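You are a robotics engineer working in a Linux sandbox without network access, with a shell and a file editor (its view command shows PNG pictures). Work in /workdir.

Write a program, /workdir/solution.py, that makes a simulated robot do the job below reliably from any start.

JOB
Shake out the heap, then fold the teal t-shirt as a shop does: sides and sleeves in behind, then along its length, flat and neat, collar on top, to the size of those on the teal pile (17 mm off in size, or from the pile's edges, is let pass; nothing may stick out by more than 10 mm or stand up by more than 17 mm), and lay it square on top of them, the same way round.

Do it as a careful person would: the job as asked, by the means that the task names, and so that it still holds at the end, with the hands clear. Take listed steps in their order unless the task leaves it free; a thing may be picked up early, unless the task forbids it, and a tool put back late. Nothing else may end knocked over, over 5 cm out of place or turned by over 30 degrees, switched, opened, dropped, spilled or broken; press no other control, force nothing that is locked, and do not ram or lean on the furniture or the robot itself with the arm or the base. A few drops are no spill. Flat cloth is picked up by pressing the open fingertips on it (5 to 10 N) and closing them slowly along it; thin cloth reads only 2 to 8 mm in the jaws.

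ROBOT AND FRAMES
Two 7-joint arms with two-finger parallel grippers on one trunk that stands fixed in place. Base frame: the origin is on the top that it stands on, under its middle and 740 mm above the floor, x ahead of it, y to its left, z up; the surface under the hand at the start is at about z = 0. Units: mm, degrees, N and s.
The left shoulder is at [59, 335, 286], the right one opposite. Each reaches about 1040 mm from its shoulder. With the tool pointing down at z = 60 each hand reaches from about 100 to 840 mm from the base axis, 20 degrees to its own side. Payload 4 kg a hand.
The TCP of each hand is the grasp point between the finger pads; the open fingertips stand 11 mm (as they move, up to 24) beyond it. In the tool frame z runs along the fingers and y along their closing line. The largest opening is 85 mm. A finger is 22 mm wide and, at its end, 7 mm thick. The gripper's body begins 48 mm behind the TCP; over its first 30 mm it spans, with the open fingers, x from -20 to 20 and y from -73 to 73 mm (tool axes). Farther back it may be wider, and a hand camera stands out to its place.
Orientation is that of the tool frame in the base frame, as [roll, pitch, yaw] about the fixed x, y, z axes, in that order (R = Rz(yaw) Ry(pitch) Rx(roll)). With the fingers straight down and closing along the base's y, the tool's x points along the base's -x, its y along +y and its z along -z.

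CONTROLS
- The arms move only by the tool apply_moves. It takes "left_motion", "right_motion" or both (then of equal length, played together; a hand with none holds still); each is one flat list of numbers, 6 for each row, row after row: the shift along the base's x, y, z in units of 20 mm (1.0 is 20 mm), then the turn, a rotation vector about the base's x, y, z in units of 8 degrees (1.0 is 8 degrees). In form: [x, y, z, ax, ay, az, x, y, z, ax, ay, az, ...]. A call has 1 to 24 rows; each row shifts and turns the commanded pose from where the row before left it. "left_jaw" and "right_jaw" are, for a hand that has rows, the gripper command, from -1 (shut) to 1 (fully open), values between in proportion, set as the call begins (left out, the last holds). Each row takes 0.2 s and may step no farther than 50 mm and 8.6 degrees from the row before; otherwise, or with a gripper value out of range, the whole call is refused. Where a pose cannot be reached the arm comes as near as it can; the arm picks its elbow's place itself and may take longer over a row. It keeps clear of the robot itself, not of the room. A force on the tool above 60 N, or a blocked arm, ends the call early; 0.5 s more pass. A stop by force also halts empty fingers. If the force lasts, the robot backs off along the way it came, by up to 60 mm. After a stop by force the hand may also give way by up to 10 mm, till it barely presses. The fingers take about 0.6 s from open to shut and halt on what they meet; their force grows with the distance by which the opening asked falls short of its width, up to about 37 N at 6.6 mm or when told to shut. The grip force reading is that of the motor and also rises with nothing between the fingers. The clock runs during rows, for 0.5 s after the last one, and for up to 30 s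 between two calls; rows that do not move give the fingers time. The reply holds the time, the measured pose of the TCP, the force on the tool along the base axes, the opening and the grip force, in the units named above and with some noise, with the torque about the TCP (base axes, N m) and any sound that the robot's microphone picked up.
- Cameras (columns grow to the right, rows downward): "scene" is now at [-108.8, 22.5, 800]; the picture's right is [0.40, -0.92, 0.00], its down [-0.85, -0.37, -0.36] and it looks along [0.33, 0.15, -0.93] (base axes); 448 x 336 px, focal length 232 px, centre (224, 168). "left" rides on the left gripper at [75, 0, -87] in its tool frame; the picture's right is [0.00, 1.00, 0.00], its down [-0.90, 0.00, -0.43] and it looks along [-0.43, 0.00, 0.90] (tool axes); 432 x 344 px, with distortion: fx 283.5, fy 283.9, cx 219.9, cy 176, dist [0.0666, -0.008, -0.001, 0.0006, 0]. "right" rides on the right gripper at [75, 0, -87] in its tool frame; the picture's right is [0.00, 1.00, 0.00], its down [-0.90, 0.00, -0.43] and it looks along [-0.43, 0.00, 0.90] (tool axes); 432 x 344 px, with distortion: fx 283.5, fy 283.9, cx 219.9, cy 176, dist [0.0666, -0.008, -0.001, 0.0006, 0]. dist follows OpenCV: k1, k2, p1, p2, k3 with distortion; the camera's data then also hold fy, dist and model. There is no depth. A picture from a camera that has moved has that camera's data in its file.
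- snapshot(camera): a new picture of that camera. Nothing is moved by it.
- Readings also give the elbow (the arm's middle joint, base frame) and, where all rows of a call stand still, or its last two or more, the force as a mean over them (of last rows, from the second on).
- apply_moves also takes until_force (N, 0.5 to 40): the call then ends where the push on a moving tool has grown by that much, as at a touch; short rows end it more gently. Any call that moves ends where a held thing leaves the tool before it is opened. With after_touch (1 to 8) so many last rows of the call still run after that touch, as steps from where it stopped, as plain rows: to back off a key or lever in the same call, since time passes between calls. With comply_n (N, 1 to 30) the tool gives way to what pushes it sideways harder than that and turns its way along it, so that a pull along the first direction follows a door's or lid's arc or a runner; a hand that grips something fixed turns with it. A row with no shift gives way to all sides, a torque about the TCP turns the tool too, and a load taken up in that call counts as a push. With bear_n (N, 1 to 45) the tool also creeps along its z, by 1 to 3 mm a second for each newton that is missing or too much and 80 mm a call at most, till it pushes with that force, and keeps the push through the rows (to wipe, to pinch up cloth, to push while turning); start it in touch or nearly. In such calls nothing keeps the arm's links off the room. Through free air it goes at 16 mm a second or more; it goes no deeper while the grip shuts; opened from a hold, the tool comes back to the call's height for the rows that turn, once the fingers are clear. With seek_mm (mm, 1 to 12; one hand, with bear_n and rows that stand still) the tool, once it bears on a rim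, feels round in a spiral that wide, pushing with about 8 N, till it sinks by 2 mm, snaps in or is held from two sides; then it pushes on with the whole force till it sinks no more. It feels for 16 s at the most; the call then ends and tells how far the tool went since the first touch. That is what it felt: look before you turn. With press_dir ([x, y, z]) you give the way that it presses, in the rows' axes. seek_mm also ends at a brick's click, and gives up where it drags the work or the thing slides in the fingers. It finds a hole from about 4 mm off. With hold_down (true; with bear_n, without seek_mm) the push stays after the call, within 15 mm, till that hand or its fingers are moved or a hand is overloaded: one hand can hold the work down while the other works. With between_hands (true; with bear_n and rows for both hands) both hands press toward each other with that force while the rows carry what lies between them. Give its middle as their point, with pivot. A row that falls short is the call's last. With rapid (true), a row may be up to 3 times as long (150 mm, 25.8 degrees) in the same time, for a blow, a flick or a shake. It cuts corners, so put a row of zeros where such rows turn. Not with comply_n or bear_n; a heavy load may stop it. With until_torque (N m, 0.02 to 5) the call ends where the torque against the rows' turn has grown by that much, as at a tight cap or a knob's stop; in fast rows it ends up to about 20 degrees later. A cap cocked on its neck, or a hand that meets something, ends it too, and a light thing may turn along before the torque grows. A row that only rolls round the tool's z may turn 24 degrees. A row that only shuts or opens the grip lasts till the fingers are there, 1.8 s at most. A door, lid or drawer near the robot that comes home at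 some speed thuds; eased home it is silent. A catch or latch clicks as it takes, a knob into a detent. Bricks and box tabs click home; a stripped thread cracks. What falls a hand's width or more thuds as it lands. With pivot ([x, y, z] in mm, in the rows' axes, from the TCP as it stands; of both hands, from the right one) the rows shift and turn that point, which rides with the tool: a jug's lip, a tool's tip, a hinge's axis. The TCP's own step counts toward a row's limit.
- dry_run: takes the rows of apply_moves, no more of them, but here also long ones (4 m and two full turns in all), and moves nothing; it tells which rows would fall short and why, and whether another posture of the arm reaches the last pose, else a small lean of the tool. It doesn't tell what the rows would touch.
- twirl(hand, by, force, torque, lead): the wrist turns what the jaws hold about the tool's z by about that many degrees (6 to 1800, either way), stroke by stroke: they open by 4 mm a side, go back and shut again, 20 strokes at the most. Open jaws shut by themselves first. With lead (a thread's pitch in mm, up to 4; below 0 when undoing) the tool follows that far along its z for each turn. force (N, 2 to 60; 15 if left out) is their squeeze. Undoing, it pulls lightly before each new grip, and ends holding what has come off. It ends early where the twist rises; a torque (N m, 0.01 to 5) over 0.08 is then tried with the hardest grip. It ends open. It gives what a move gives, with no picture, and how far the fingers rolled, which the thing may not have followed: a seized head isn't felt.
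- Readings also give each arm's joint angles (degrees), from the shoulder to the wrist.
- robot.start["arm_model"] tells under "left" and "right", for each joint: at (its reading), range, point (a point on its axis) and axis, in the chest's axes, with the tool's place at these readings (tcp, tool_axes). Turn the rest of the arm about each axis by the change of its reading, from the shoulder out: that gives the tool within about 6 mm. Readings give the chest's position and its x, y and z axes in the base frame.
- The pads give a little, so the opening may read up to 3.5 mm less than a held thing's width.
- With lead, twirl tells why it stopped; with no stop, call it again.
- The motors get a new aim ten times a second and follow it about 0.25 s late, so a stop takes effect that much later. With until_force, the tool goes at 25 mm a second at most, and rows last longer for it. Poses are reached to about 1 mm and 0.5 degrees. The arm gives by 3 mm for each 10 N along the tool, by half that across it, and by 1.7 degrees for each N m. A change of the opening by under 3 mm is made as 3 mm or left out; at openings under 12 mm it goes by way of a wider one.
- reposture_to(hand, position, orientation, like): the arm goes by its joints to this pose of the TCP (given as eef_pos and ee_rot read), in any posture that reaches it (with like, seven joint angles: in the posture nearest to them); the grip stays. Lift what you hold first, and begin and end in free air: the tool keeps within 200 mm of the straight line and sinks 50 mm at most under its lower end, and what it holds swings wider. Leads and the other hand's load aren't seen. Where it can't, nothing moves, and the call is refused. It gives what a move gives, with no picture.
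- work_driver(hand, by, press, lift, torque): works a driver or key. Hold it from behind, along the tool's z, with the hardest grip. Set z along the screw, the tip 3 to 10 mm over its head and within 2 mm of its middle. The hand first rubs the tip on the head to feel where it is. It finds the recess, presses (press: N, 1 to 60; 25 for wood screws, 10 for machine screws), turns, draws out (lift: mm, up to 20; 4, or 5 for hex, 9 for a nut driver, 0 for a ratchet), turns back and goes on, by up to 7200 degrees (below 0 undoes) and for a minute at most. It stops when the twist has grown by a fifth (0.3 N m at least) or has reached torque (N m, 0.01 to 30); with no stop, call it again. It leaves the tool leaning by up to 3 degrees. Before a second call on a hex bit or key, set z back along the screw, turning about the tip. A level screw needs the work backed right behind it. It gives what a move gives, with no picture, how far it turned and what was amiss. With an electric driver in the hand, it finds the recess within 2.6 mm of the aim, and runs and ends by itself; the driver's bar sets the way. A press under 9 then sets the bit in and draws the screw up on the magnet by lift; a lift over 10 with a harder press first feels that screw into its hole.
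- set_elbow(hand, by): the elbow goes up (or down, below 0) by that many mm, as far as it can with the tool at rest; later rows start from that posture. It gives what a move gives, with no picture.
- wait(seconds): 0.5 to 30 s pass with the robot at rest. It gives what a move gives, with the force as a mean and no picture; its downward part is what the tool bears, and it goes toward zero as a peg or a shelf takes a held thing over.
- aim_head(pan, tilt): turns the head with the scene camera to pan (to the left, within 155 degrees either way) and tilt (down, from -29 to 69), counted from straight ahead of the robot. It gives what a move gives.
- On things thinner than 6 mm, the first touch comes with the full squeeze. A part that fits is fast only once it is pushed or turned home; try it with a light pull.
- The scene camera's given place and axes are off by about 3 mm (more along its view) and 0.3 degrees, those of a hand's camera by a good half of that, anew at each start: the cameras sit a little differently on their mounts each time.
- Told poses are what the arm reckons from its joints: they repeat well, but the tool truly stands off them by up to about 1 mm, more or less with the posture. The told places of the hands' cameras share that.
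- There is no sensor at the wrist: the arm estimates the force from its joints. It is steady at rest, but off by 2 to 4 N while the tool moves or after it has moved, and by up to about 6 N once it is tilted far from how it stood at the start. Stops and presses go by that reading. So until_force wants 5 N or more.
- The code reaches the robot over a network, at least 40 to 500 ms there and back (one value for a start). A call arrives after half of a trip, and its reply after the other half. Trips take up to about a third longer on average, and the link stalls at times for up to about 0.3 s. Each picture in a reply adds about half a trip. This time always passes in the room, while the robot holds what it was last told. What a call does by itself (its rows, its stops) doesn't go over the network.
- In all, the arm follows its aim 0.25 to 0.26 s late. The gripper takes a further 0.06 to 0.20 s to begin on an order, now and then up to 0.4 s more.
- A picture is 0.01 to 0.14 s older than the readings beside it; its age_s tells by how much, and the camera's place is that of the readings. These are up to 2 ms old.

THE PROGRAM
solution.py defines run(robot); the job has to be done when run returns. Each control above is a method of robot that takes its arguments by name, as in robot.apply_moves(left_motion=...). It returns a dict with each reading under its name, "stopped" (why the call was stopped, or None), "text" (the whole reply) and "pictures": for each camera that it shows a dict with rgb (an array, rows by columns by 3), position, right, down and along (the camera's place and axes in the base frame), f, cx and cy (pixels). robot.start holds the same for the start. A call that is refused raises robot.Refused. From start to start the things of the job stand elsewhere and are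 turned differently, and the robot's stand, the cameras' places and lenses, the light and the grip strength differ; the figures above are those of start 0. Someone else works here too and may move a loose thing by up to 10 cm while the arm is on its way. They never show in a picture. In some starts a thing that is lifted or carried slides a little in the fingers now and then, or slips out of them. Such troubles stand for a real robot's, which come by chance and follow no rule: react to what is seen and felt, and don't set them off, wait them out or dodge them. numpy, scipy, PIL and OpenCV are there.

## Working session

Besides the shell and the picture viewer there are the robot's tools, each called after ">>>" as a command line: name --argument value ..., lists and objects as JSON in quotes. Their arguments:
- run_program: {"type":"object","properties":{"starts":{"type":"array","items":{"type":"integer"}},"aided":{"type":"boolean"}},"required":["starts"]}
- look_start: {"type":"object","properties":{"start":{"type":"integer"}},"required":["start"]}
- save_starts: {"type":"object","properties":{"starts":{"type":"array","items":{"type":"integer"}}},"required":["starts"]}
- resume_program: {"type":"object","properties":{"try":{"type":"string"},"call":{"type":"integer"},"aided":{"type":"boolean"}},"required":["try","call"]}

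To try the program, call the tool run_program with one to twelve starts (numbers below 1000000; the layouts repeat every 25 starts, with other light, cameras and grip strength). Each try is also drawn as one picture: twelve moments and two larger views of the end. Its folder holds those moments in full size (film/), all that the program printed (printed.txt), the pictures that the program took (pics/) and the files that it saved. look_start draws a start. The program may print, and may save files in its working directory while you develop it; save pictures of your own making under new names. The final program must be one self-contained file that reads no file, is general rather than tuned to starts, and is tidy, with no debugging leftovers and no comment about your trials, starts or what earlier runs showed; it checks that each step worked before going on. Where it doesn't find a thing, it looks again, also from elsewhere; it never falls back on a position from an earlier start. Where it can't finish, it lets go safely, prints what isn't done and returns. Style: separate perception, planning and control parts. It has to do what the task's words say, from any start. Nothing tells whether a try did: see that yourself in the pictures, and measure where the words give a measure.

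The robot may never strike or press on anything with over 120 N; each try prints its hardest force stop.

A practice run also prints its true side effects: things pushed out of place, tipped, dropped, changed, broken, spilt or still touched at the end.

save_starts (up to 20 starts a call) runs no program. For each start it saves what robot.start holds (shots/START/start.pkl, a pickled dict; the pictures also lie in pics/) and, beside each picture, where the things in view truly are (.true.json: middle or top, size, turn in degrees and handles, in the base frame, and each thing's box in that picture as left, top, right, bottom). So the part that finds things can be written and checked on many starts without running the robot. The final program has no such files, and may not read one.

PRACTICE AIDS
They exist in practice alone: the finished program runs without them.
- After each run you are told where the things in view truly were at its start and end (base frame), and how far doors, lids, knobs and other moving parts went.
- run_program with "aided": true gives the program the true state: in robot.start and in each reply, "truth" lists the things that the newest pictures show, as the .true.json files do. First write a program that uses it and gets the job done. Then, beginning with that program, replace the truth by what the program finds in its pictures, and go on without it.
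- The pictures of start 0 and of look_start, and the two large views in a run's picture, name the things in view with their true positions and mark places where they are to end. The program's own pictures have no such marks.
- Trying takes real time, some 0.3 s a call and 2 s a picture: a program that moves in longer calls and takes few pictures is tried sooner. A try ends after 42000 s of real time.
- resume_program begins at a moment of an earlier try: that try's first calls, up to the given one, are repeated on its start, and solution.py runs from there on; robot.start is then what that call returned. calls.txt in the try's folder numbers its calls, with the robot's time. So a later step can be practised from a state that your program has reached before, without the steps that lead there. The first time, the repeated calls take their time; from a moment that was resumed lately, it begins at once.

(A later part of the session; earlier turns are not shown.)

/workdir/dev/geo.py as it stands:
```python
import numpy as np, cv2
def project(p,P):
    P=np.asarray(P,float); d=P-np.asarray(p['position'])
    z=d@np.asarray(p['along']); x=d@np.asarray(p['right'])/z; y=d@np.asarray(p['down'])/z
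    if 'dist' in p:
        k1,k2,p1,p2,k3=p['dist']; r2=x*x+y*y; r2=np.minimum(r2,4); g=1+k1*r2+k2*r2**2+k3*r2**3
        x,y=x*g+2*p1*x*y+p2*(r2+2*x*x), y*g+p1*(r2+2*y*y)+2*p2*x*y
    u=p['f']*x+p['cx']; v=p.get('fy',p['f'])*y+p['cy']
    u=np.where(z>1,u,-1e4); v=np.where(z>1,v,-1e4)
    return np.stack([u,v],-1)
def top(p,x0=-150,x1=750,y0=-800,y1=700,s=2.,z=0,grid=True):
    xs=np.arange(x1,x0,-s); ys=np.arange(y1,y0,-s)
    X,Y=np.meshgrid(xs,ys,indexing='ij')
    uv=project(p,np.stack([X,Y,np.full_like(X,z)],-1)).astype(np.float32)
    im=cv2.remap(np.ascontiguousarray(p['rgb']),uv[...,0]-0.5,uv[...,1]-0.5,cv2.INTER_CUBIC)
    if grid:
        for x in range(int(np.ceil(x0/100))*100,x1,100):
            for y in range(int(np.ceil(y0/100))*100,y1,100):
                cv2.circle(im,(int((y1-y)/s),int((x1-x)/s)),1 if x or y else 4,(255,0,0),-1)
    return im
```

View /tmp/m.png

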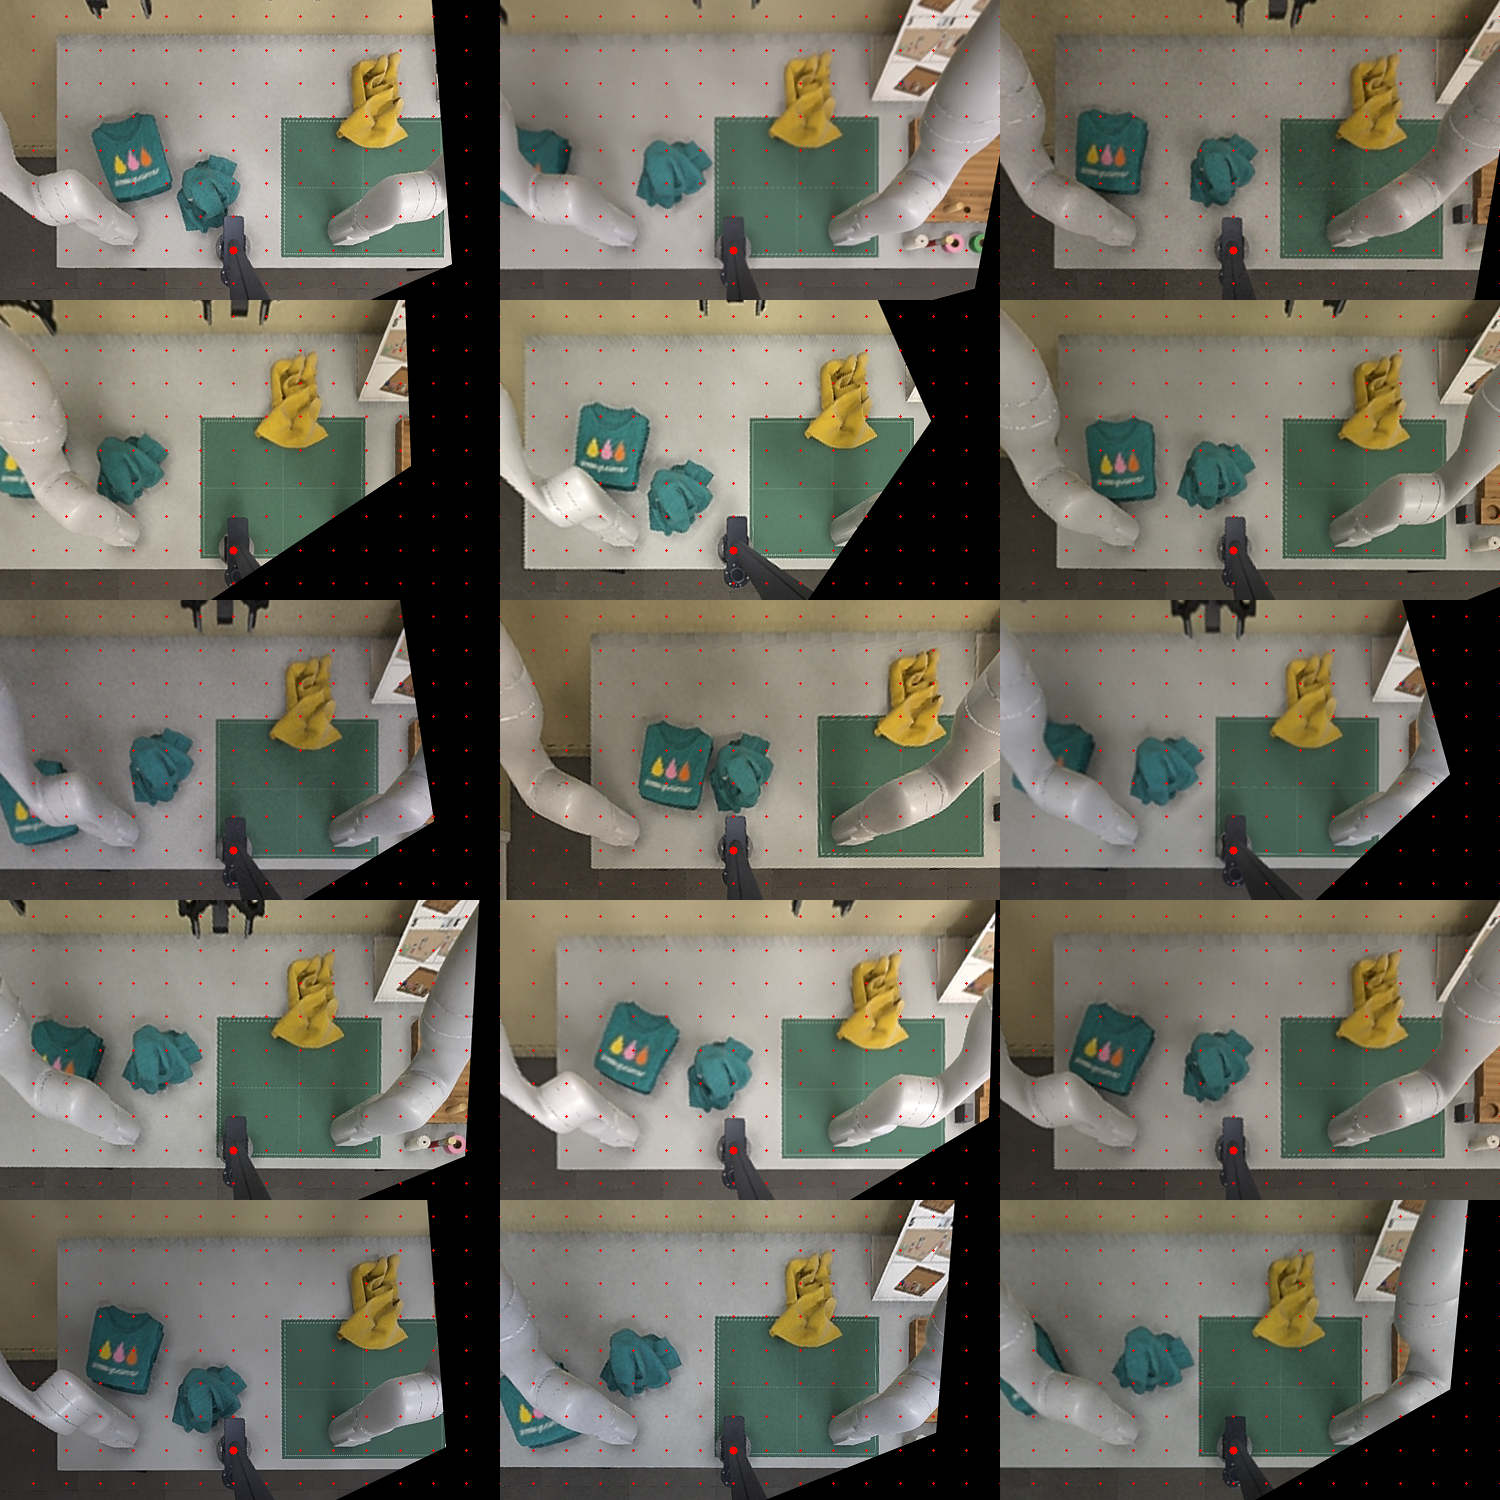

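```bash
cd /workdir; cat > dev/lib.py <<'E'
import numpy as np, cv2, time, pickle, os, sys
from scipy.spatial.transform import Rotation as Rot, Slerp
DOWN=Rot.from_euler('xyz',[180,0,180],degrees=True)
def ori(yaw=0,pitch=0,roll=0):
    """tool down; lean about base y (pitch>0: fingers point to -x) and x, then yaw"""
    return Rot.from_euler('z',yaw,degrees=True)*Rot.from_euler('y',pitch,degrees=True)*Rot.from_euler('x',roll,degrees=True)*DOWN
class R:
    def __init__(s,robot):
        s.r=robot; s.last=robot.start; s.n=0; s.t0=time.time(); s.shots=[]
    def pos(s,h): return np.array(s.last[h+'_eef_pos'],float)
    def rot(s,h): return Rot.from_euler('xyz',s.last[h+'_ee_rot'],degrees=True)
    def call(s,name,**k):
        t=time.time(); rep=getattr(s.r,name)(**k)
        if 'left_eef_pos' in rep: s.last=rep
        s.n+=1
        L=s.last
        print(f"[{s.n}] {name} t={L['time']:.1f} real={time.time()-t:.1f} L{L['left_eef_pos']} F{L['left_force']} w{L['left_grip_width']} | R{L['right_eef_pos']} F{L['right_force']} w{L['right_grip_width']} stop={rep.get('stopped')} pics={list(rep.get('pictures',{}))}",flush=True)
        return rep
    def rows(s,h,wps,n):
        out=[];p=s.pos(h);r=s.rot(h)
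        for (q,o),k in zip(wps,n):
            q=p if q is None else np.array(q,float); o=r if o is None else o
            d=(q-p)/k; rv=(o*r.inv()).as_rotvec(degrees=True)/k
            out+=[list(d/20)+list(rv/8)]*k; p,r=q,o
        return out
    def go(s,left=None,right=None,step=45,turn=8,hold=0,**k):
        W={h:w for h,w in(('left',left),('right',right)) if w is not None}
        W={h:(w if isinstance(w,list) else [w]) for h,w in W.items()}
        m=len(next(iter(W.values()))); n=[1]*m
        for h,wps in W.items():
            p=s.pos(h);r=s.rot(h)
            for i,(q,o) in enumerate(wps):
                q=p if q is None else np.array(q,float); o=r if o is None else o
                n[i]=max(n[i],int(np.ceil(np.linalg.norm(q-p)/step)),int(np.ceil(np.degrees((o*r.inv()).magnitude())/turn))); p,r=q,o
        rows={h:s.rows(h,w,n)+[[0]*6]*hold for h,w in W.items()}
        N=sum(n)+hold
        for a in range(0,N,24):
            rep=s.call('apply_moves',**{h+'_motion':[float(v) for row in rr[a:a+24] for v in row] for h,rr in rows.items()},**k)
            if rep['stopped']: break
        return rep
    def still(s,hands,n,**k):
        return s.call('apply_moves',**{h+'_motion':[0.]*(6*n) for h in hands},**k)
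    def snap(s,cam,tag=''):
        rep=s.call('snapshot',camera=cam); p=rep['pictures'][cam]
        pickle.dump({'pic':p,'truth':rep.get('truth'),'state':{k:v for k,v in s.last.items() if k not in('pictures','text')}},open(f'snap_{len(s.shots):02d}_{cam}{tag}.pkl','wb')); s.shots.append(p)
        for t in (rep.get('truth') or []):
            if isinstance(t,dict) and t.get('name')=='teal t-shirt': print('   truth',t)
        return p
E
cat > dev/e1.py <<'E'
def run(robot):
    print(os.getcwd(), os.listdir('.'), os.path.exists('/workdir/dev'))
    print(robot.start.get('truth'))
    r=R(robot)
    r.go(left=([270,290,300],ori(0,25)),right=([200,40,330],ori(0,25)))
    print(r.last['text'])
    r.snap('left'); r.snap('right')
    r.call('aim_head',pan=0,tilt=60)
    r.snap('scene')
    r.go(left=([300,400,350],ori(0,25)),right=([200,70,180],ori(0,25)))
    r.snap('right')
    r.go(right=([350,70,180],ori(0,45)))
    r.snap('right')
    print(r.last['text'])
E
cat dev/lib.py dev/e1.py > solution.py
```

```text
(no output)
```

>>> run_program --starts '[2]' --aided true

```text
start 2: the program ran to its end; ended at 8 s after 9 calls; force stops 0; side effects: none; picture: runs/003_start2/film.png
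truly, at the start (base frame, mm): teal t-shirt middle [233.0, 33.0, 32.0], its own corners (two of the hem, then the upper outer ends) [[155.0, 20.0, 1.0], [226.0, 36.0, 1.0], [293.0, -59.0, 1.0], [170.0, 104.0, 1.0]], the middle of its top edge [319.0, 20.0, 5.0], 21% lying open; folded teal t-shirt middle [278.0, 344.0, 52.0], turned -95.0 degrees; folded teal t-shirt middle [289.0, 338.0, 31.0], turned -94.0 degrees; folded teal t-shirt middle [283.0, 342.0, 10.0], turned -97.0 degrees
truly, at the end (base frame, mm): teal t-shirt middle [233.0, 33.0, 32.0], its own corners (two of the hem, then the upper outer ends) [[155.0, 20.0, 1.0], [226.0, 36.0, 1.0], [293.0, -59.0, 1.0], [170.0, 104.0, 1.0]], the middle of its top edge [319.0, 20.0, 5.0], 21% lying open; folded teal t-shirt middle [278.0, 344.0, 52.0], turned -95.0 degrees; folded teal t-shirt middle [289.0, 338.0, 31.0], turned -94.0 degrees; folded teal t-shirt middle [283.0, 342.0, 10.0], turned -97.0 degrees
 F[0.3, -1.3, 0.4] w85.2 stop=None pics=[]
[5] snapshot t=3.7 real=0.5 L[269.5, 290.2, 300.3] F[1.4, 1.0, 0.6] w85.2 | R[199.8, 40.0, 330.3] F[0.3, -1.3, 0.4] w85.2 stop=None pics=['scene']
   truth {'name': 'teal t-shirt', 'centre': [233.0, 33.0, 32.0], 'corners': [[294.0, -78.0, 8.0], [337.0, 1.0, 2.0], [151.0, 124.0, 3.0], [127.0, 72.0, 4.0]], 'top_z': 111.0, 'own_corners': [[155.0, 20.0, 1.0], [226.0, 36.0, 1.0], [293.0, -59.0, 1.0], [170.0, 104.0, 1.0]], 'lies_open': 0.21, 'neck': [319.0, 20.0, 5.0]}
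[6] apply_moves t=5.5 real=2.2 L[300.2, 400.4, 350.3] F[0.5, 0.8, 0.3] w85.2 | R[200.0, 69.8, 179.7] F[-0.7, -1.0, -1.7] w85.2 stop=None pics=[]
[7] snapshot t=5.5 real=0.6 L[300.2, 400.4, 350.3] F[0.5, 0.8, 0.3] w85.2 | R[200.0, 69.8, 179.7] F[-0.7, -1.0, -1.7] w85.2 stop=None pics=['right']
   truth {'name': 'teal t-shirt', 'centre': [233.0, 33.0, 32.0], 'corners': [[294.0, -78.0, 8.0], [337.0, 1.0, 2.0], [151.0, 124.0, 3.0], [127.0, 72.0, 4.0]], 'top_z': 111.0, 'own_corners': [[155.0, 20.0, 1.0], [226.0, 36.0, 1.0], [293.0, -59.0, 1.0], [170.0, 104.0, 1.0]], 'lies_open': 0.21, 'neck': [319.0, 20.0, 5.0]}
[8] apply_moves t=7.3 real=2.1 L[300.3, 399.9, 350.1] F[0.3, 1.0, 0.4] w85.2 | R[349.7, 70.5, 180.2] F[0.1, -2.8, 0.2] w85.2 stop=None pics=[]
[9] snapshot t=7.3 real=0.7 L[300.3, 399.9, 350.1] F[0.3, 1.0, 0.4] w85.2 | R[349.7, 70.5, 180.2] F[0.1, -2.8, 0.2] w85.2 stop=None pics=['right']
   truth {'name': 'teal t-shirt', 'centre': [233.0, 33.0, 32.0], 'corners': [[294.0, -78.0, 8.0], [337.0, 1.0, 2.0], [151.0, 124.0, 3.0], [127.0, 72.0, 4.0]], 'top_z': 111.0, 'own_corners': [[155.0, 20.0, 1.0], [226.0, 36.0, 1.0], [293.0, -59.0, 1.0], [170.0, 104.0, 1.0]], 'lies_open': 0.21, 'neck': [319.0, 20.0, 5.0]}
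time: 7.3
left_eef_pos: [300.3, 399.9, 350.1]
left_ee_rot: [179.8, -24.8, 179.7]
left_force: [0.3, 1.0, 0.4]
left_moment: [-0.34, 0.31, -0.02]
left_grip_width: 85.2
left_grasp_force: 0.1
left_joint angles: [37.7, 13.8, 61.4, 94.7, -1.5, 101.2, -154.3]
left_elbow: [149.2, 272.1, 693.0]
right_eef_pos: [349.7, 70.5, 180.2]
right_ee_rot: [179.7, -44.7, -179.8]
right_force: [0.1, -2.8, 0.2]
right_moment: [0.05, -0.09, -0.26]
right_grip_width: 85.2
right_grasp_force: 0.0
right_joint angles: [31.8, 58.3, -16.3, 53.9, -16.4, 102.0, 136.7]
right_elbow: [366.0, -147.1, 509.0]
right joints allow a turn about the tool's z of: [330.0, -80.0]
chest position: [0.1, 0.0, 285.7]
chest axes: [[1.0, 0.0, 0.0], [0.0, 1.0, 0.0], [0.0, 0.0, 1.0]]
head pan, tilt: [0.0, 60.0]
```

```bash
cd /workdir; ls -R runs/003_start2; head -12 runs/003_start2/printed.txt | cut -c1-400; cat runs/003_start2/calls.txt | cut -c1-200
cat > dev/show.py <<'E'
import sys,glob,pickle,numpy as np
from PIL import Image,ImageDraw
d=sys.argv[1]; sel=sys.argv[2] if len(sys.argv)>2 else ''; sc=float(sys.argv[3]) if len(sys.argv)>3 else 1.5
fs=sorted(glob.glob(d+'/snap_*.pkl'))
if sel and sel!='all': fs=[fs[int(i)] for i in sel.split(',')]
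ims=[]
for f in fs:
    m=Image.fromarray(pickle.load(open(f,'rb'))['pic']['rgb']); m=m.resize((int(m.width*sc),int(m.height*sc)),Image.LANCZOS)
    ImageDraw.Draw(m).text((4,4),f.split('/')[-1],fill=(255,0,0)); ims.append(m)
w,h=int(448*sc),int(344*sc); c=min(len(ims),int(sys.argv[4]) if len(sys.argv)>4 else max(1,1800//w))
W=Image.new('RGB',(w*c,h*((len(ims)+c-1)//c)))
for i,m in enumerate(ims): W.paste(m,(w*(i%c),h*(i//c)))
W.save('/tmp/m.png')
E
python3 dev/show.py runs/003_start2 0,1,3,4 2
```

```text
runs/003_start2:
calls.txt
film
film.png
pics
printed.txt
snap_00_left.pkl
snap_01_right.pkl
snap_02_scene.pkl
snap_03_right.pkl
snap_04_right.pkl
solution.py

runs/003_start2/film:
00_0s.png
01_0s.png
02_0s.png
03_4s.png
04_4s.png
05_4s.png
06_4s.png
07_4s.png
08_4s.png
09_8s.png
10_8s.png
11_8s.png

runs/003_start2/pics:
000_left.json
000_left.png
000_right.json
000_right.png
000_scene.json
000_scene.png
002_left.json
002_left.png
003_right.json
003_right.png
005_scene.json
005_scene.png
007_right.json
007_right.png
009_right.json
009_right.png
/workdir/runs/003_start2 ['.link', 'solution.py', 'printed.txt', 'pics'] True
[{'name': 'teal t-shirt', 'centre': [233.0, 33.0, 32.0], 'corners': [[294.0, -78.0, 8.0], [337.0, 1.0, 2.0], [151.0, 124.0, 3.0], [127.0, 72.0, 4.0]], 'top_z': 111.0, 'own_corners': [[155.0, 20.0, 1.0], [226.0, 36.0, 1.0], [293.0, -59.0, 1.0], [170.0, 104.0, 1.0]], 'lies_open': 0.21, 'neck': [319.0, 20.0, 5.0]}, {'name': 'folded teal t-shirt', 'centre': [278.0, 344.0, 52.0], 'size': [189.0, 229.0,
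[1] apply_moves t=1.9 real=3.1 L[269.0, 290.2, 300.3] F[2.0, 0.7, 0.4] w85.2 | R[199.8, 40.0, 330.4] F[0.0, -1.1, 0.5] w85.2 stop=None pics=[]
time: 1.9
left_eef_pos: [269.0, 290.2, 300.3]
left_ee_rot: [179.8, -24.8, -179.9]
left_force: [2.0, 0.7, 0.4]
left_moment: [-0.28, 0.38, 0.09]
left_grip_width: 85.2
left_grasp_force: 0.0
left_joint angles: [55.6, 9.3, 57.2, 107.2, -6.5, 92.7, -176.0]
left_elbow: [107.9, 274.0, 699.8]
1 1.9 s apply_moves
2 2.0 s snapshot
3 2.3 s snapshot
4 3.7 s aim_head
5 3.8 s snapshot
6 5.5 s apply_moves
7 5.6 s snapshot
8 7.3 s apply_moves
9 7.5 s snapshot
```

View /tmp/m.png

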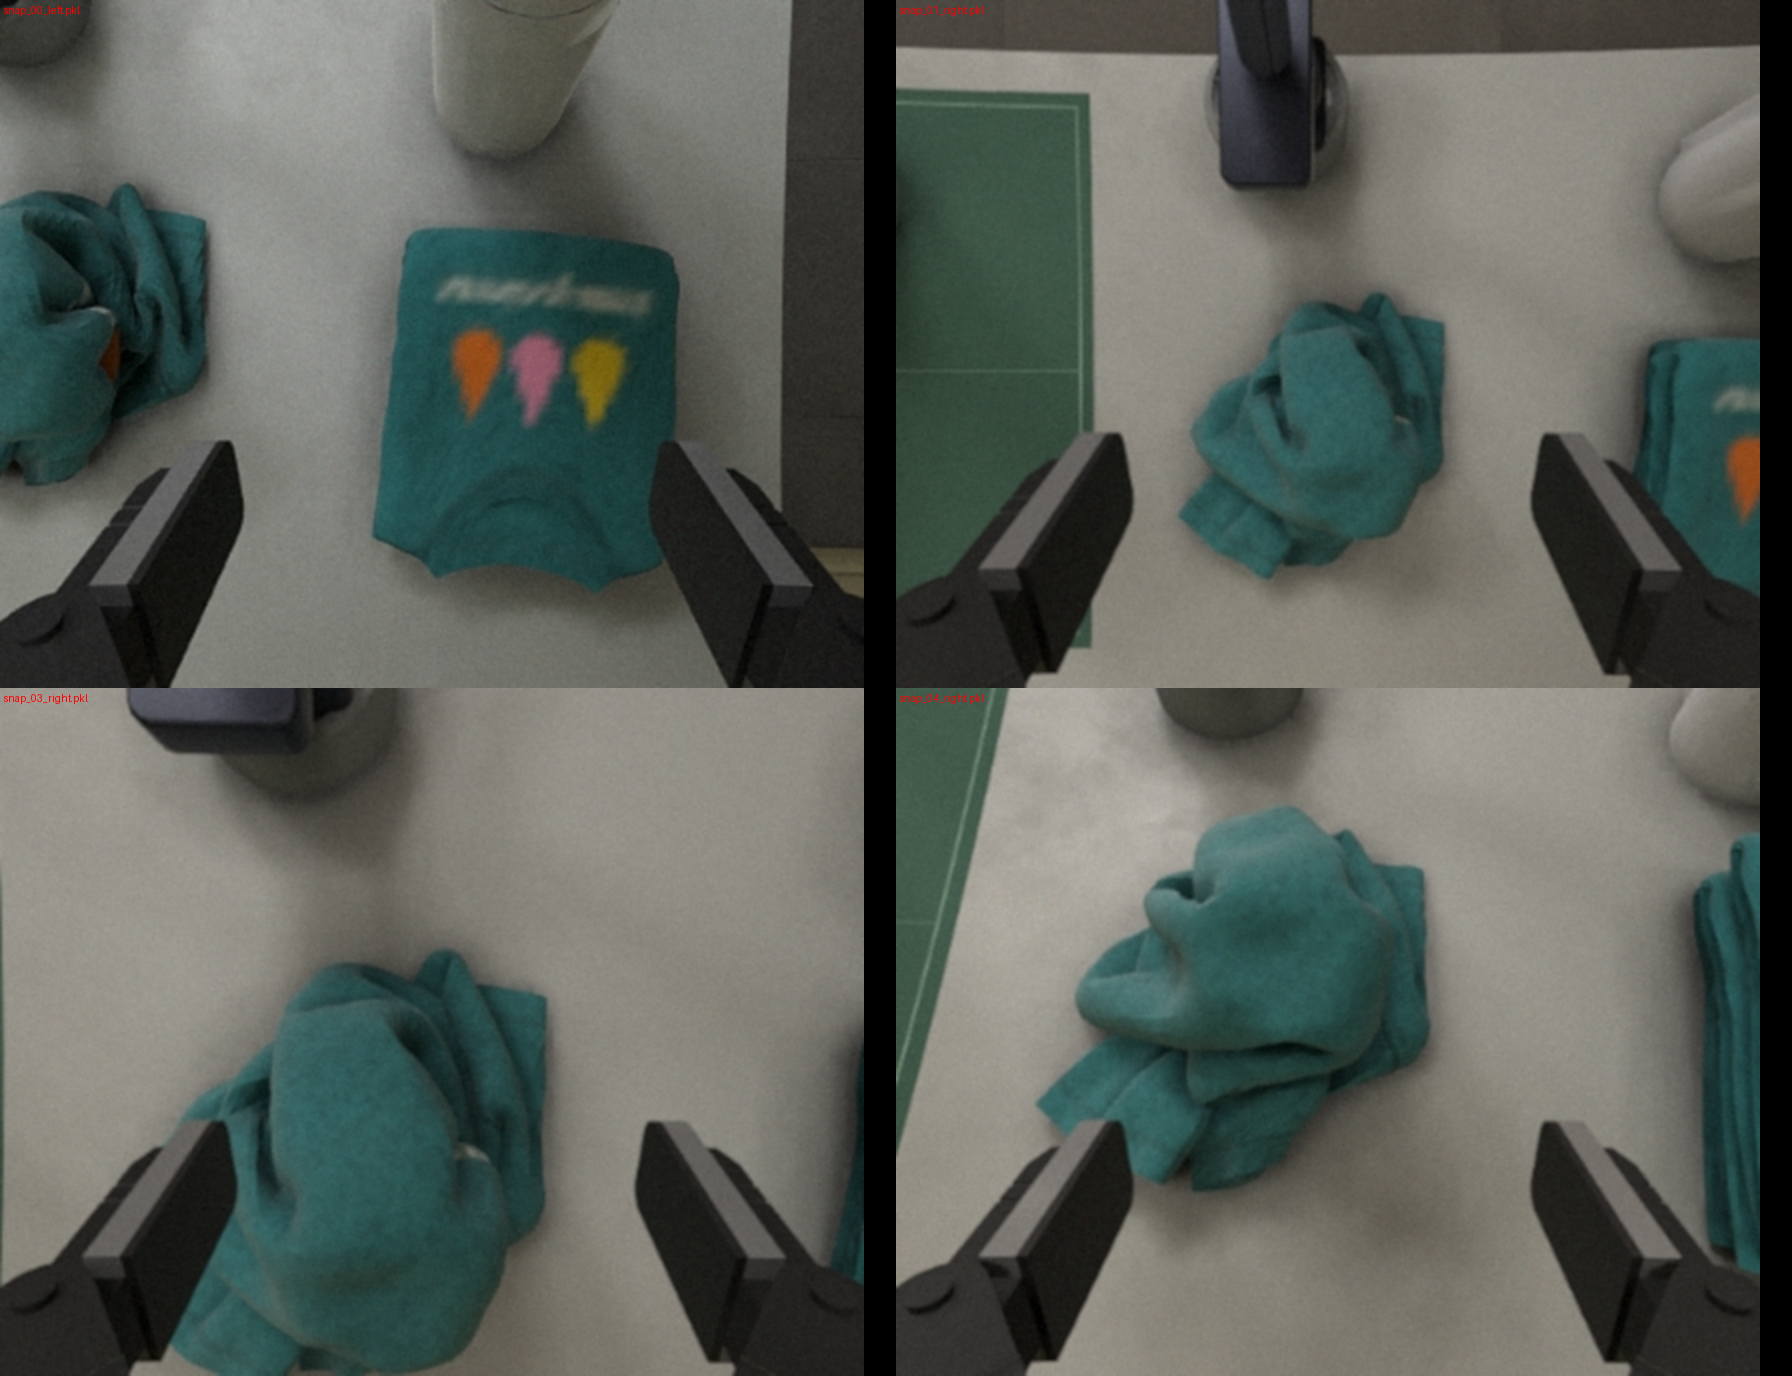

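```bash
cd /workdir; cat >> dev/lib.py <<'E'
def jaw(mm): return float(np.clip(mm/42.5-1,-1,1))
def tip(mm):
    return float(np.interp(mm,[0,20,40,60,85],[24,23.5,21.5,18,11]))
def pinch(r,T,opening=45,force=7,above=60):
    """T: hand -> (xy, orientation)"""
    J=lambda mm:{h+'_jaw':jaw(mm) for h in T}
    r.go(**{h:([p[0],p[1],above+60],o) for h,(p,o) in T.items()},**J(opening))
    r.go(**{h:([p[0],p[1],tip(opening)+12],o) for h,(p,o) in T.items()},step=25)
    for h in T:
        r.still([h],6,bear_n=force)
        r.still([h],8,bear_n=force,**{h+'_jaw':-1})
        print('   ',h,r.last[h+'_grasp_force'])
E
cat > dev/e2.py <<'E'
def run(robot):
    r=R(robot)
    pinch(r,{'right':((295,-45),ori(-35))})
    r.snap('right')
    r.go(right=([330,-90,100],None),step=20)
    r.snap('right')
    pinch(r,{'left':((170,100),ori(-10))})
    r.snap('left')
    r.call('aim_head',pan=0,tilt=50)
    r.go(left=[([200,130,100],None),([330,150,450],ori(0))],right=[([330,-90,150],None),([330,-150,450],ori(0))],step=30)
    r.snap('scene')
    r.go(left=[([380,220,500],ori(0))],right=[([380,-220,500],ori(0))],step=20)
    r.snap('scene')
E
cat dev/lib.py dev/e2.py > solution.py
```

```text
(no output)
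```

>>> run_program --starts '[2]' --aided true

```text
start 2: the program ran to its end; ended at 33 s after 17 calls; force stops 0; side effects: kids tee is still touched; picture: runs/004_start2/film.png
truly, at the start (base frame, mm): teal t-shirt middle [233.0, 33.0, 32.0], its own corners (two of the hem, then the upper outer ends) [[155.0, 20.0, 1.0], [226.0, 36.0, 1.0], [293.0, -59.0, 1.0], [170.0, 104.0, 1.0]], the middle of its top edge [319.0, 20.0, 5.0], 21% lying open; folded teal t-shirt middle [278.0, 344.0, 52.0], turned -95.0 degrees; folded teal t-shirt middle [289.0, 338.0, 31.0], turned -94.0 degrees; folded teal t-shirt middle [283.0, 342.0, 10.0], turned -97.0 degrees
truly, at the end (base frame, mm): teal t-shirt middle [374.0, 15.0, 414.0], its own corners (two of the hem, then the upper outer ends) [[370.0, 147.0, 228.0], [352.0, -125.0, 237.0], [388.0, -214.0, 481.0], [380.0, 213.0, 473.0]], the middle of its top edge [382.0, 4.0, 404.0], 15% lying open
moves t=14.7 real=47.8 L[170.1, 100.0, 120.1] F[1.0, 0.1, 0.0] w45.2 | R[328.7, -90.9, 96.9] F[-0.7, -0.8, -1.3] w4.5 stop=None pics=[]
[9] apply_moves t=16.2 real=20.6 L[170.3, 100.2, 32.5] F[0.4, 0.2, 0.7] w45.2 | R[328.8, -90.9, 97.0] F[-0.7, -0.7, -1.3] w4.5 stop=None pics=[]
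[10] apply_moves t=18.1 real=36.3 L[170.3, 99.7, 25.3] F[0.1, 1.0, 4.9] w45.5 | R[328.8, -90.9, 96.9] F[-0.5, -0.8, -1.3] w4.5 stop=None pics=[]
[11] apply_moves t=25.1 real=150.9 L[170.9, 99.5, 28.1] F[-0.9, 0.4, 6.6] w6.8 | R[328.8, -90.9, 96.9] F[-0.7, -0.6, -1.3] w4.5 stop=None pics=[]
    left 19.0
[12] snapshot t=25.1 real=4.7 L[170.9, 99.5, 28.1] F[-0.9, 0.4, 6.6] w6.8 | R[328.8, -90.9, 96.9] F[-0.7, -0.6, -1.3] w4.5 stop=None pics=['left']
   truth {'name': 'teal t-shirt', 'centre': [248.0, 10.0, 36.0], 'corners': [[339.0, -107.0, 68.0], [369.0, 7.0, 2.0], [228.0, 117.0, 7.0], [133.0, 86.0, 7.0]], 'top_z': 102.0, 'own_corners': [[155.0, 20.0, 1.0], [242.0, 4.0, 1.0], [334.0, -96.0, 78.0], [172.0, 100.0, 2.0]], 'lies_open': 0.23, 'neck': [331.0, 13.0, 5.0]}
[13] aim_head t=26.6 real=36.9 L[170.9, 99.5, 28.1] F[-0.8, 0.3, 6.5] w6.8 | R[328.8, -90.9, 96.9] F[-0.7, -0.6, -1.4] w4.5 stop=None pics=[]
[14] apply_moves t=30.6 real=94.6 L[329.4, 150.8, 447.9] F[-0.2, 0.2, -0.8] w6.8 | R[330.6, -149.3, 450.7] F[-1.1, -1.3, -1.4] w4.5 stop=None pics=[]
[15] snapshot t=30.6 real=5.6 L[329.4, 150.8, 447.9] F[-0.2, 0.2, -0.8] w6.8 | R[330.6, -149.3, 450.7] F[-1.1, -1.3, -1.4] w4.5 stop=None pics=['scene']
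   truth {'name': 'teal t-shirt', 'centre': [324.0, 14.0, 334.0], 'corners': [[293.0, -161.0, 409.0], [348.0, -158.0, 422.0], [366.0, 163.0, 401.0], [270.0, 159.0, 161.0]], 'top_z': 448.0, 'own_corners': [[280.0, 163.0, 162.0], [309.0, -130.0, 163.0], [338.0, -150.0, 432.0], [330.0, 152.0, 422.0]], 'lies_open': 0.17, 'neck': [346.0, 2.0, 311.0]}
[16] apply_moves t=32.8 real=48.2 L[379.0, 211.4, 498.9] F[-1.7, -15.7, -0.3] w7.5 | R[380.5, -213.6, 499.8] F[0.0, 16.6, 0.0] w4.8 stop=None pics=[]
[17] snapshot t=32.8 real=3.9 L[379.0, 211.4, 498.9] F[-1.7, -15.7, -0.3] w7.5 | R[380.5, -213.6, 499.8] F[0.0, 16.6, 0.0] w4.8 stop=None pics=['scene']
   truth {'name': 'teal t-shirt', 'centre': [374.0, 15.0, 414.0], 'corners': [[351.0, -217.0, 466.0], [398.0, -221.0, 471.0], [409.0, 214.0, 479.0], [342.0, 207.0, 462.0]], 'top_z': 498.0, 'own_corners': [[373.0, 148.0, 228.0], [354.0, -123.0, 236.0], [388.0, -214.0, 481.0], [380.0, 213.0, 473.0]], 'lies_open': 0.15, 'neck': [384.0, 4.0, 404.0]}
```

```bash
cd /workdir; grep -v truth runs/004_start2/printed.txt | cut -c1-200 | head -12; python3 dev/show.py runs/004_start2 all 1.3
```

```text
[1] apply_moves t=1.7 real=2.1 L[502.7, 374.5, 350.0] F[0.1, 0.1, 0.0] w85.2 | R[294.8, -45.1, 119.8] F[-0.6, -0.6, 1.0] w45.2 stop=None pics=[]
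[2] apply_moves t=3.2 real=5.8 L[502.7, 374.5, 350.0] F[0.0, 0.1, 0.1] w85.2 | R[294.8, -44.8, 32.8] F[0.1, -2.3, 1.7] w45.2 stop=None pics=[]
[3] apply_moves t=5.0 real=17.9 L[502.7, 374.5, 350.0] F[0.1, 0.0, 0.0] w85.2 | R[295.1, -44.7, 25.6] F[0.8, -1.5, 2.2] w45.2 stop=None pics=[]
[4] apply_moves t=9.3 real=62.6 L[502.7, 374.5, 350.0] F[0.1, 0.0, 0.2] w85.2 | R[295.4, -44.1, 26.3] F[1.2, -1.9, 8.2] w4.5 stop=None pics=[]
    right 40.9
[5] snapshot t=9.3 real=3.2 L[502.7, 374.5, 350.0] F[0.1, 0.0, 0.2] w85.2 | R[295.4, -44.1, 26.3] F[1.2, -1.9, 8.2] w4.5 stop=None pics=['right']
[6] apply_moves t=11.1 real=26.6 L[502.7, 374.5, 350.0] F[-0.1, 0.1, 0.3] w85.2 | R[328.8, -91.2, 97.4] F[-0.6, -0.8, -1.4] w4.5 stop=None pics=[]
[7] snapshot t=11.1 real=3.3 L[502.7, 374.5, 350.0] F[-0.1, 0.1, 0.3] w85.2 | R[328.8, -91.2, 97.4] F[-0.6, -0.8, -1.4] w4.5 stop=None pics=['right']
[8] apply_moves t=14.7 real=47.8 L[170.1, 100.0, 120.1] F[1.0, 0.1, 0.0] w45.2 | R[328.7, -90.9, 96.9] F[-0.7, -0.8, -1.3] w4.5 stop=None pics=[]
[9] apply_moves t=16.2 real=20.6 L[170.3, 100.2, 32.5] F[0.4, 0.2, 0.7] w45.2 | R[328.8, -90.9, 97.0] F[-0.7, -0.7, -1.3] w4.5 stop=None pics=[]
[10] apply_moves t=18.1 real=36.3 L[170.3, 99.7, 25.3] F[0.1, 1.0, 4.9] w45.5 | R[328.8, -90.9, 96.9] F[-0.5, -0.8, -1.3] w4.5 stop=None pics=[]
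[11] apply_moves t=25.1 real=150.9 L[170.9, 99.5, 28.1] F[-0.9, 0.4, 6.6] w6.8 | R[328.8, -90.9, 96.9] F[-0.7, -0.6, -1.3] w4.5 stop=None pics=[]
```

View /tmp/m.png

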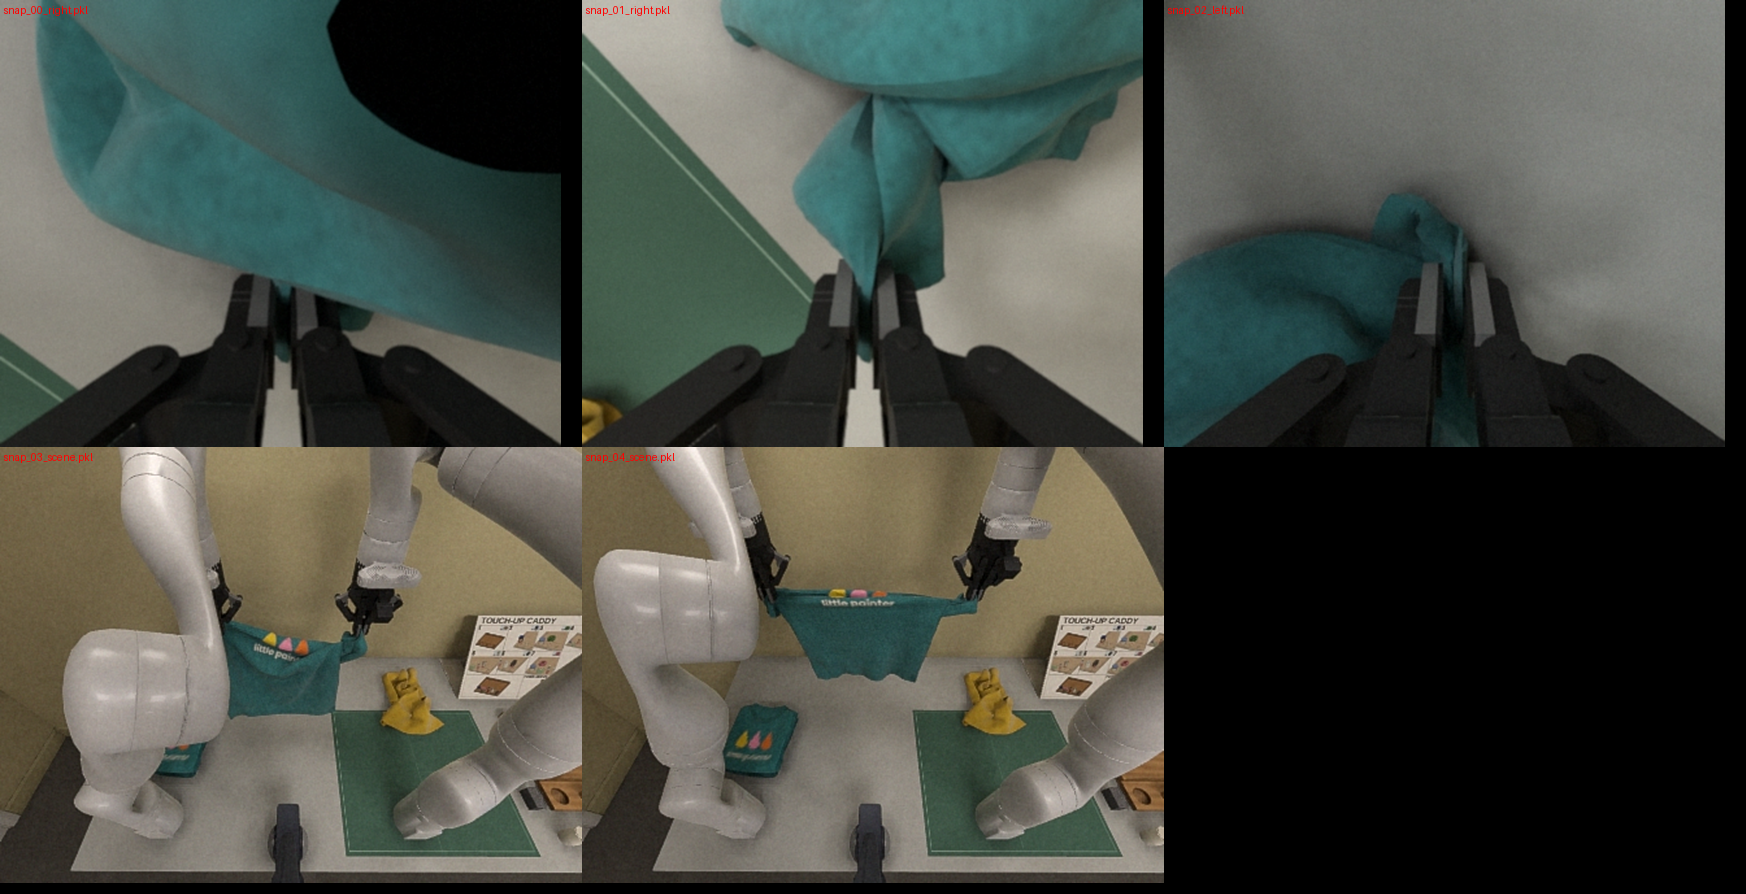

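View /workdir/runs/004_start2/film.png

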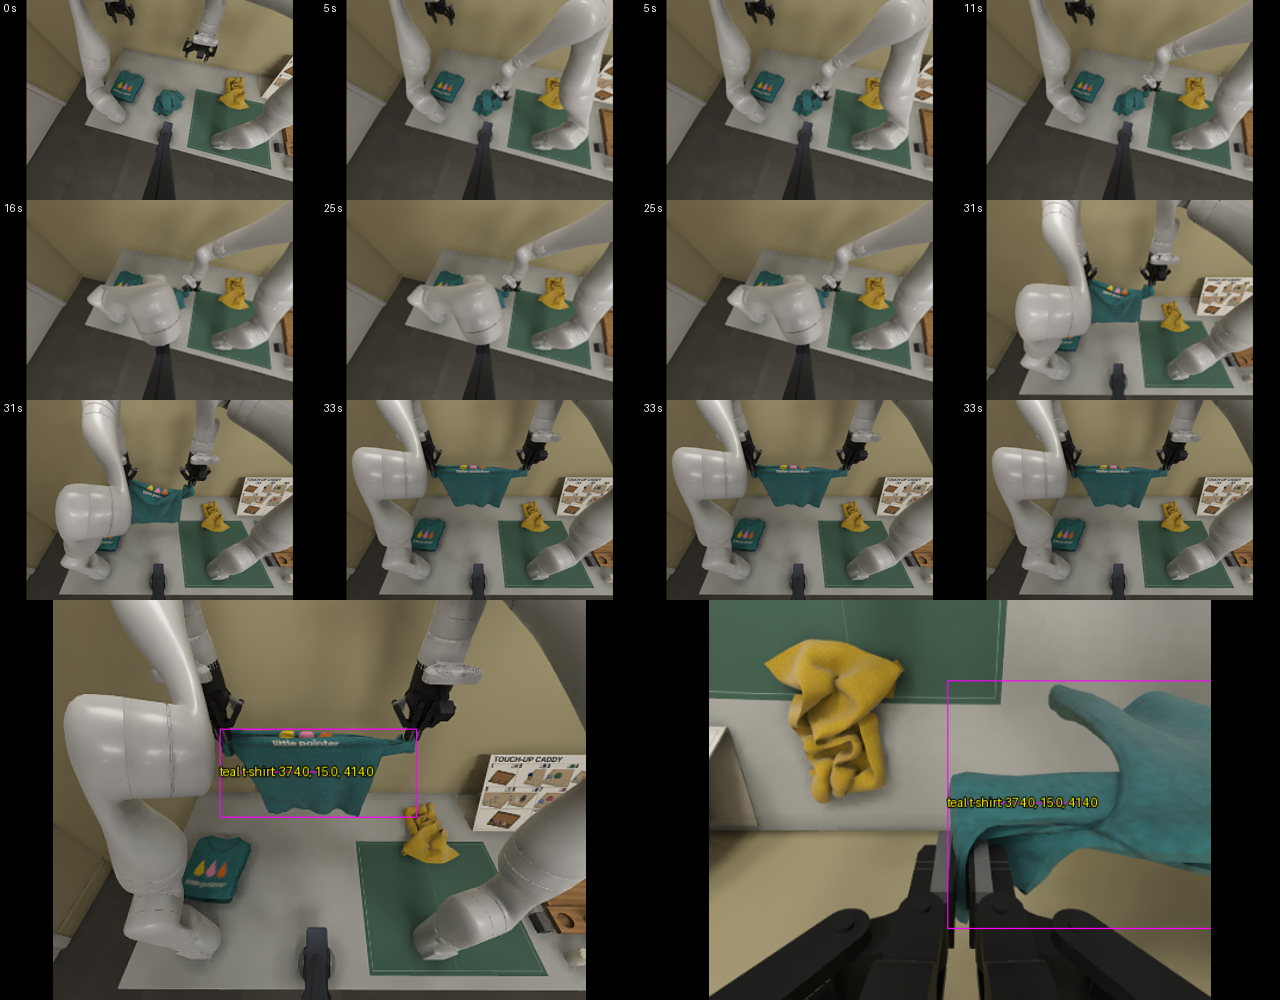

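```bash
cd /workdir; which gcc g++ cc clang; python3 -c "import numba" ; python3 -c "
import sys;sys.path.insert(0,'dev')
from geo import *
import pickle
from PIL import Image
W=Image.new('RGB',(600*3,600))
for i,f in enumerate(['01_right','03_right','04_right']):
    d=pickle.load(open(f'runs/003_start2/snap_{f}.pkl','rb'))
    im=top(d['pic'],x0=80,x1=380,y0=-120,y1=180,s=.5,z=3)
    im=np.clip(im*1.5,0,255).astype(np.uint8)
    t=d['truth'][0] if d['truth'][0]['name']=='teal t-shirt' else [t for t in d['truth'] if t['name']=='teal t-shirt'][0]
    for c in t['own_corners']+[t['neck']]: cv2.circle(im,(int((180-c[1])*2),int((380-c[0])*2)),4,(255,255,0),-1)
    W.paste(Image.fromarray(im),(600*i,0))
W.save('/tmp/m.png')
"
```

```text
which: no gcc in (/usr/local/sbin:/usr/local/bin:/usr/sbin:/usr/bin:/sbin:/bin)
which: no g++ in (/usr/local/sbin:/usr/local/bin:/usr/sbin:/usr/bin:/sbin:/bin)
which: no cc in (/usr/local/sbin:/usr/local/bin:/usr/sbin:/usr/bin:/sbin:/bin)
which: no clang in (/usr/local/sbin:/usr/local/bin:/usr/sbin:/usr/bin:/sbin:/bin)
Traceback (most recent call last):
  File "<string>", line 1, in <module>
    import numba
ModuleNotFoundError: No module named 'numba'
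```

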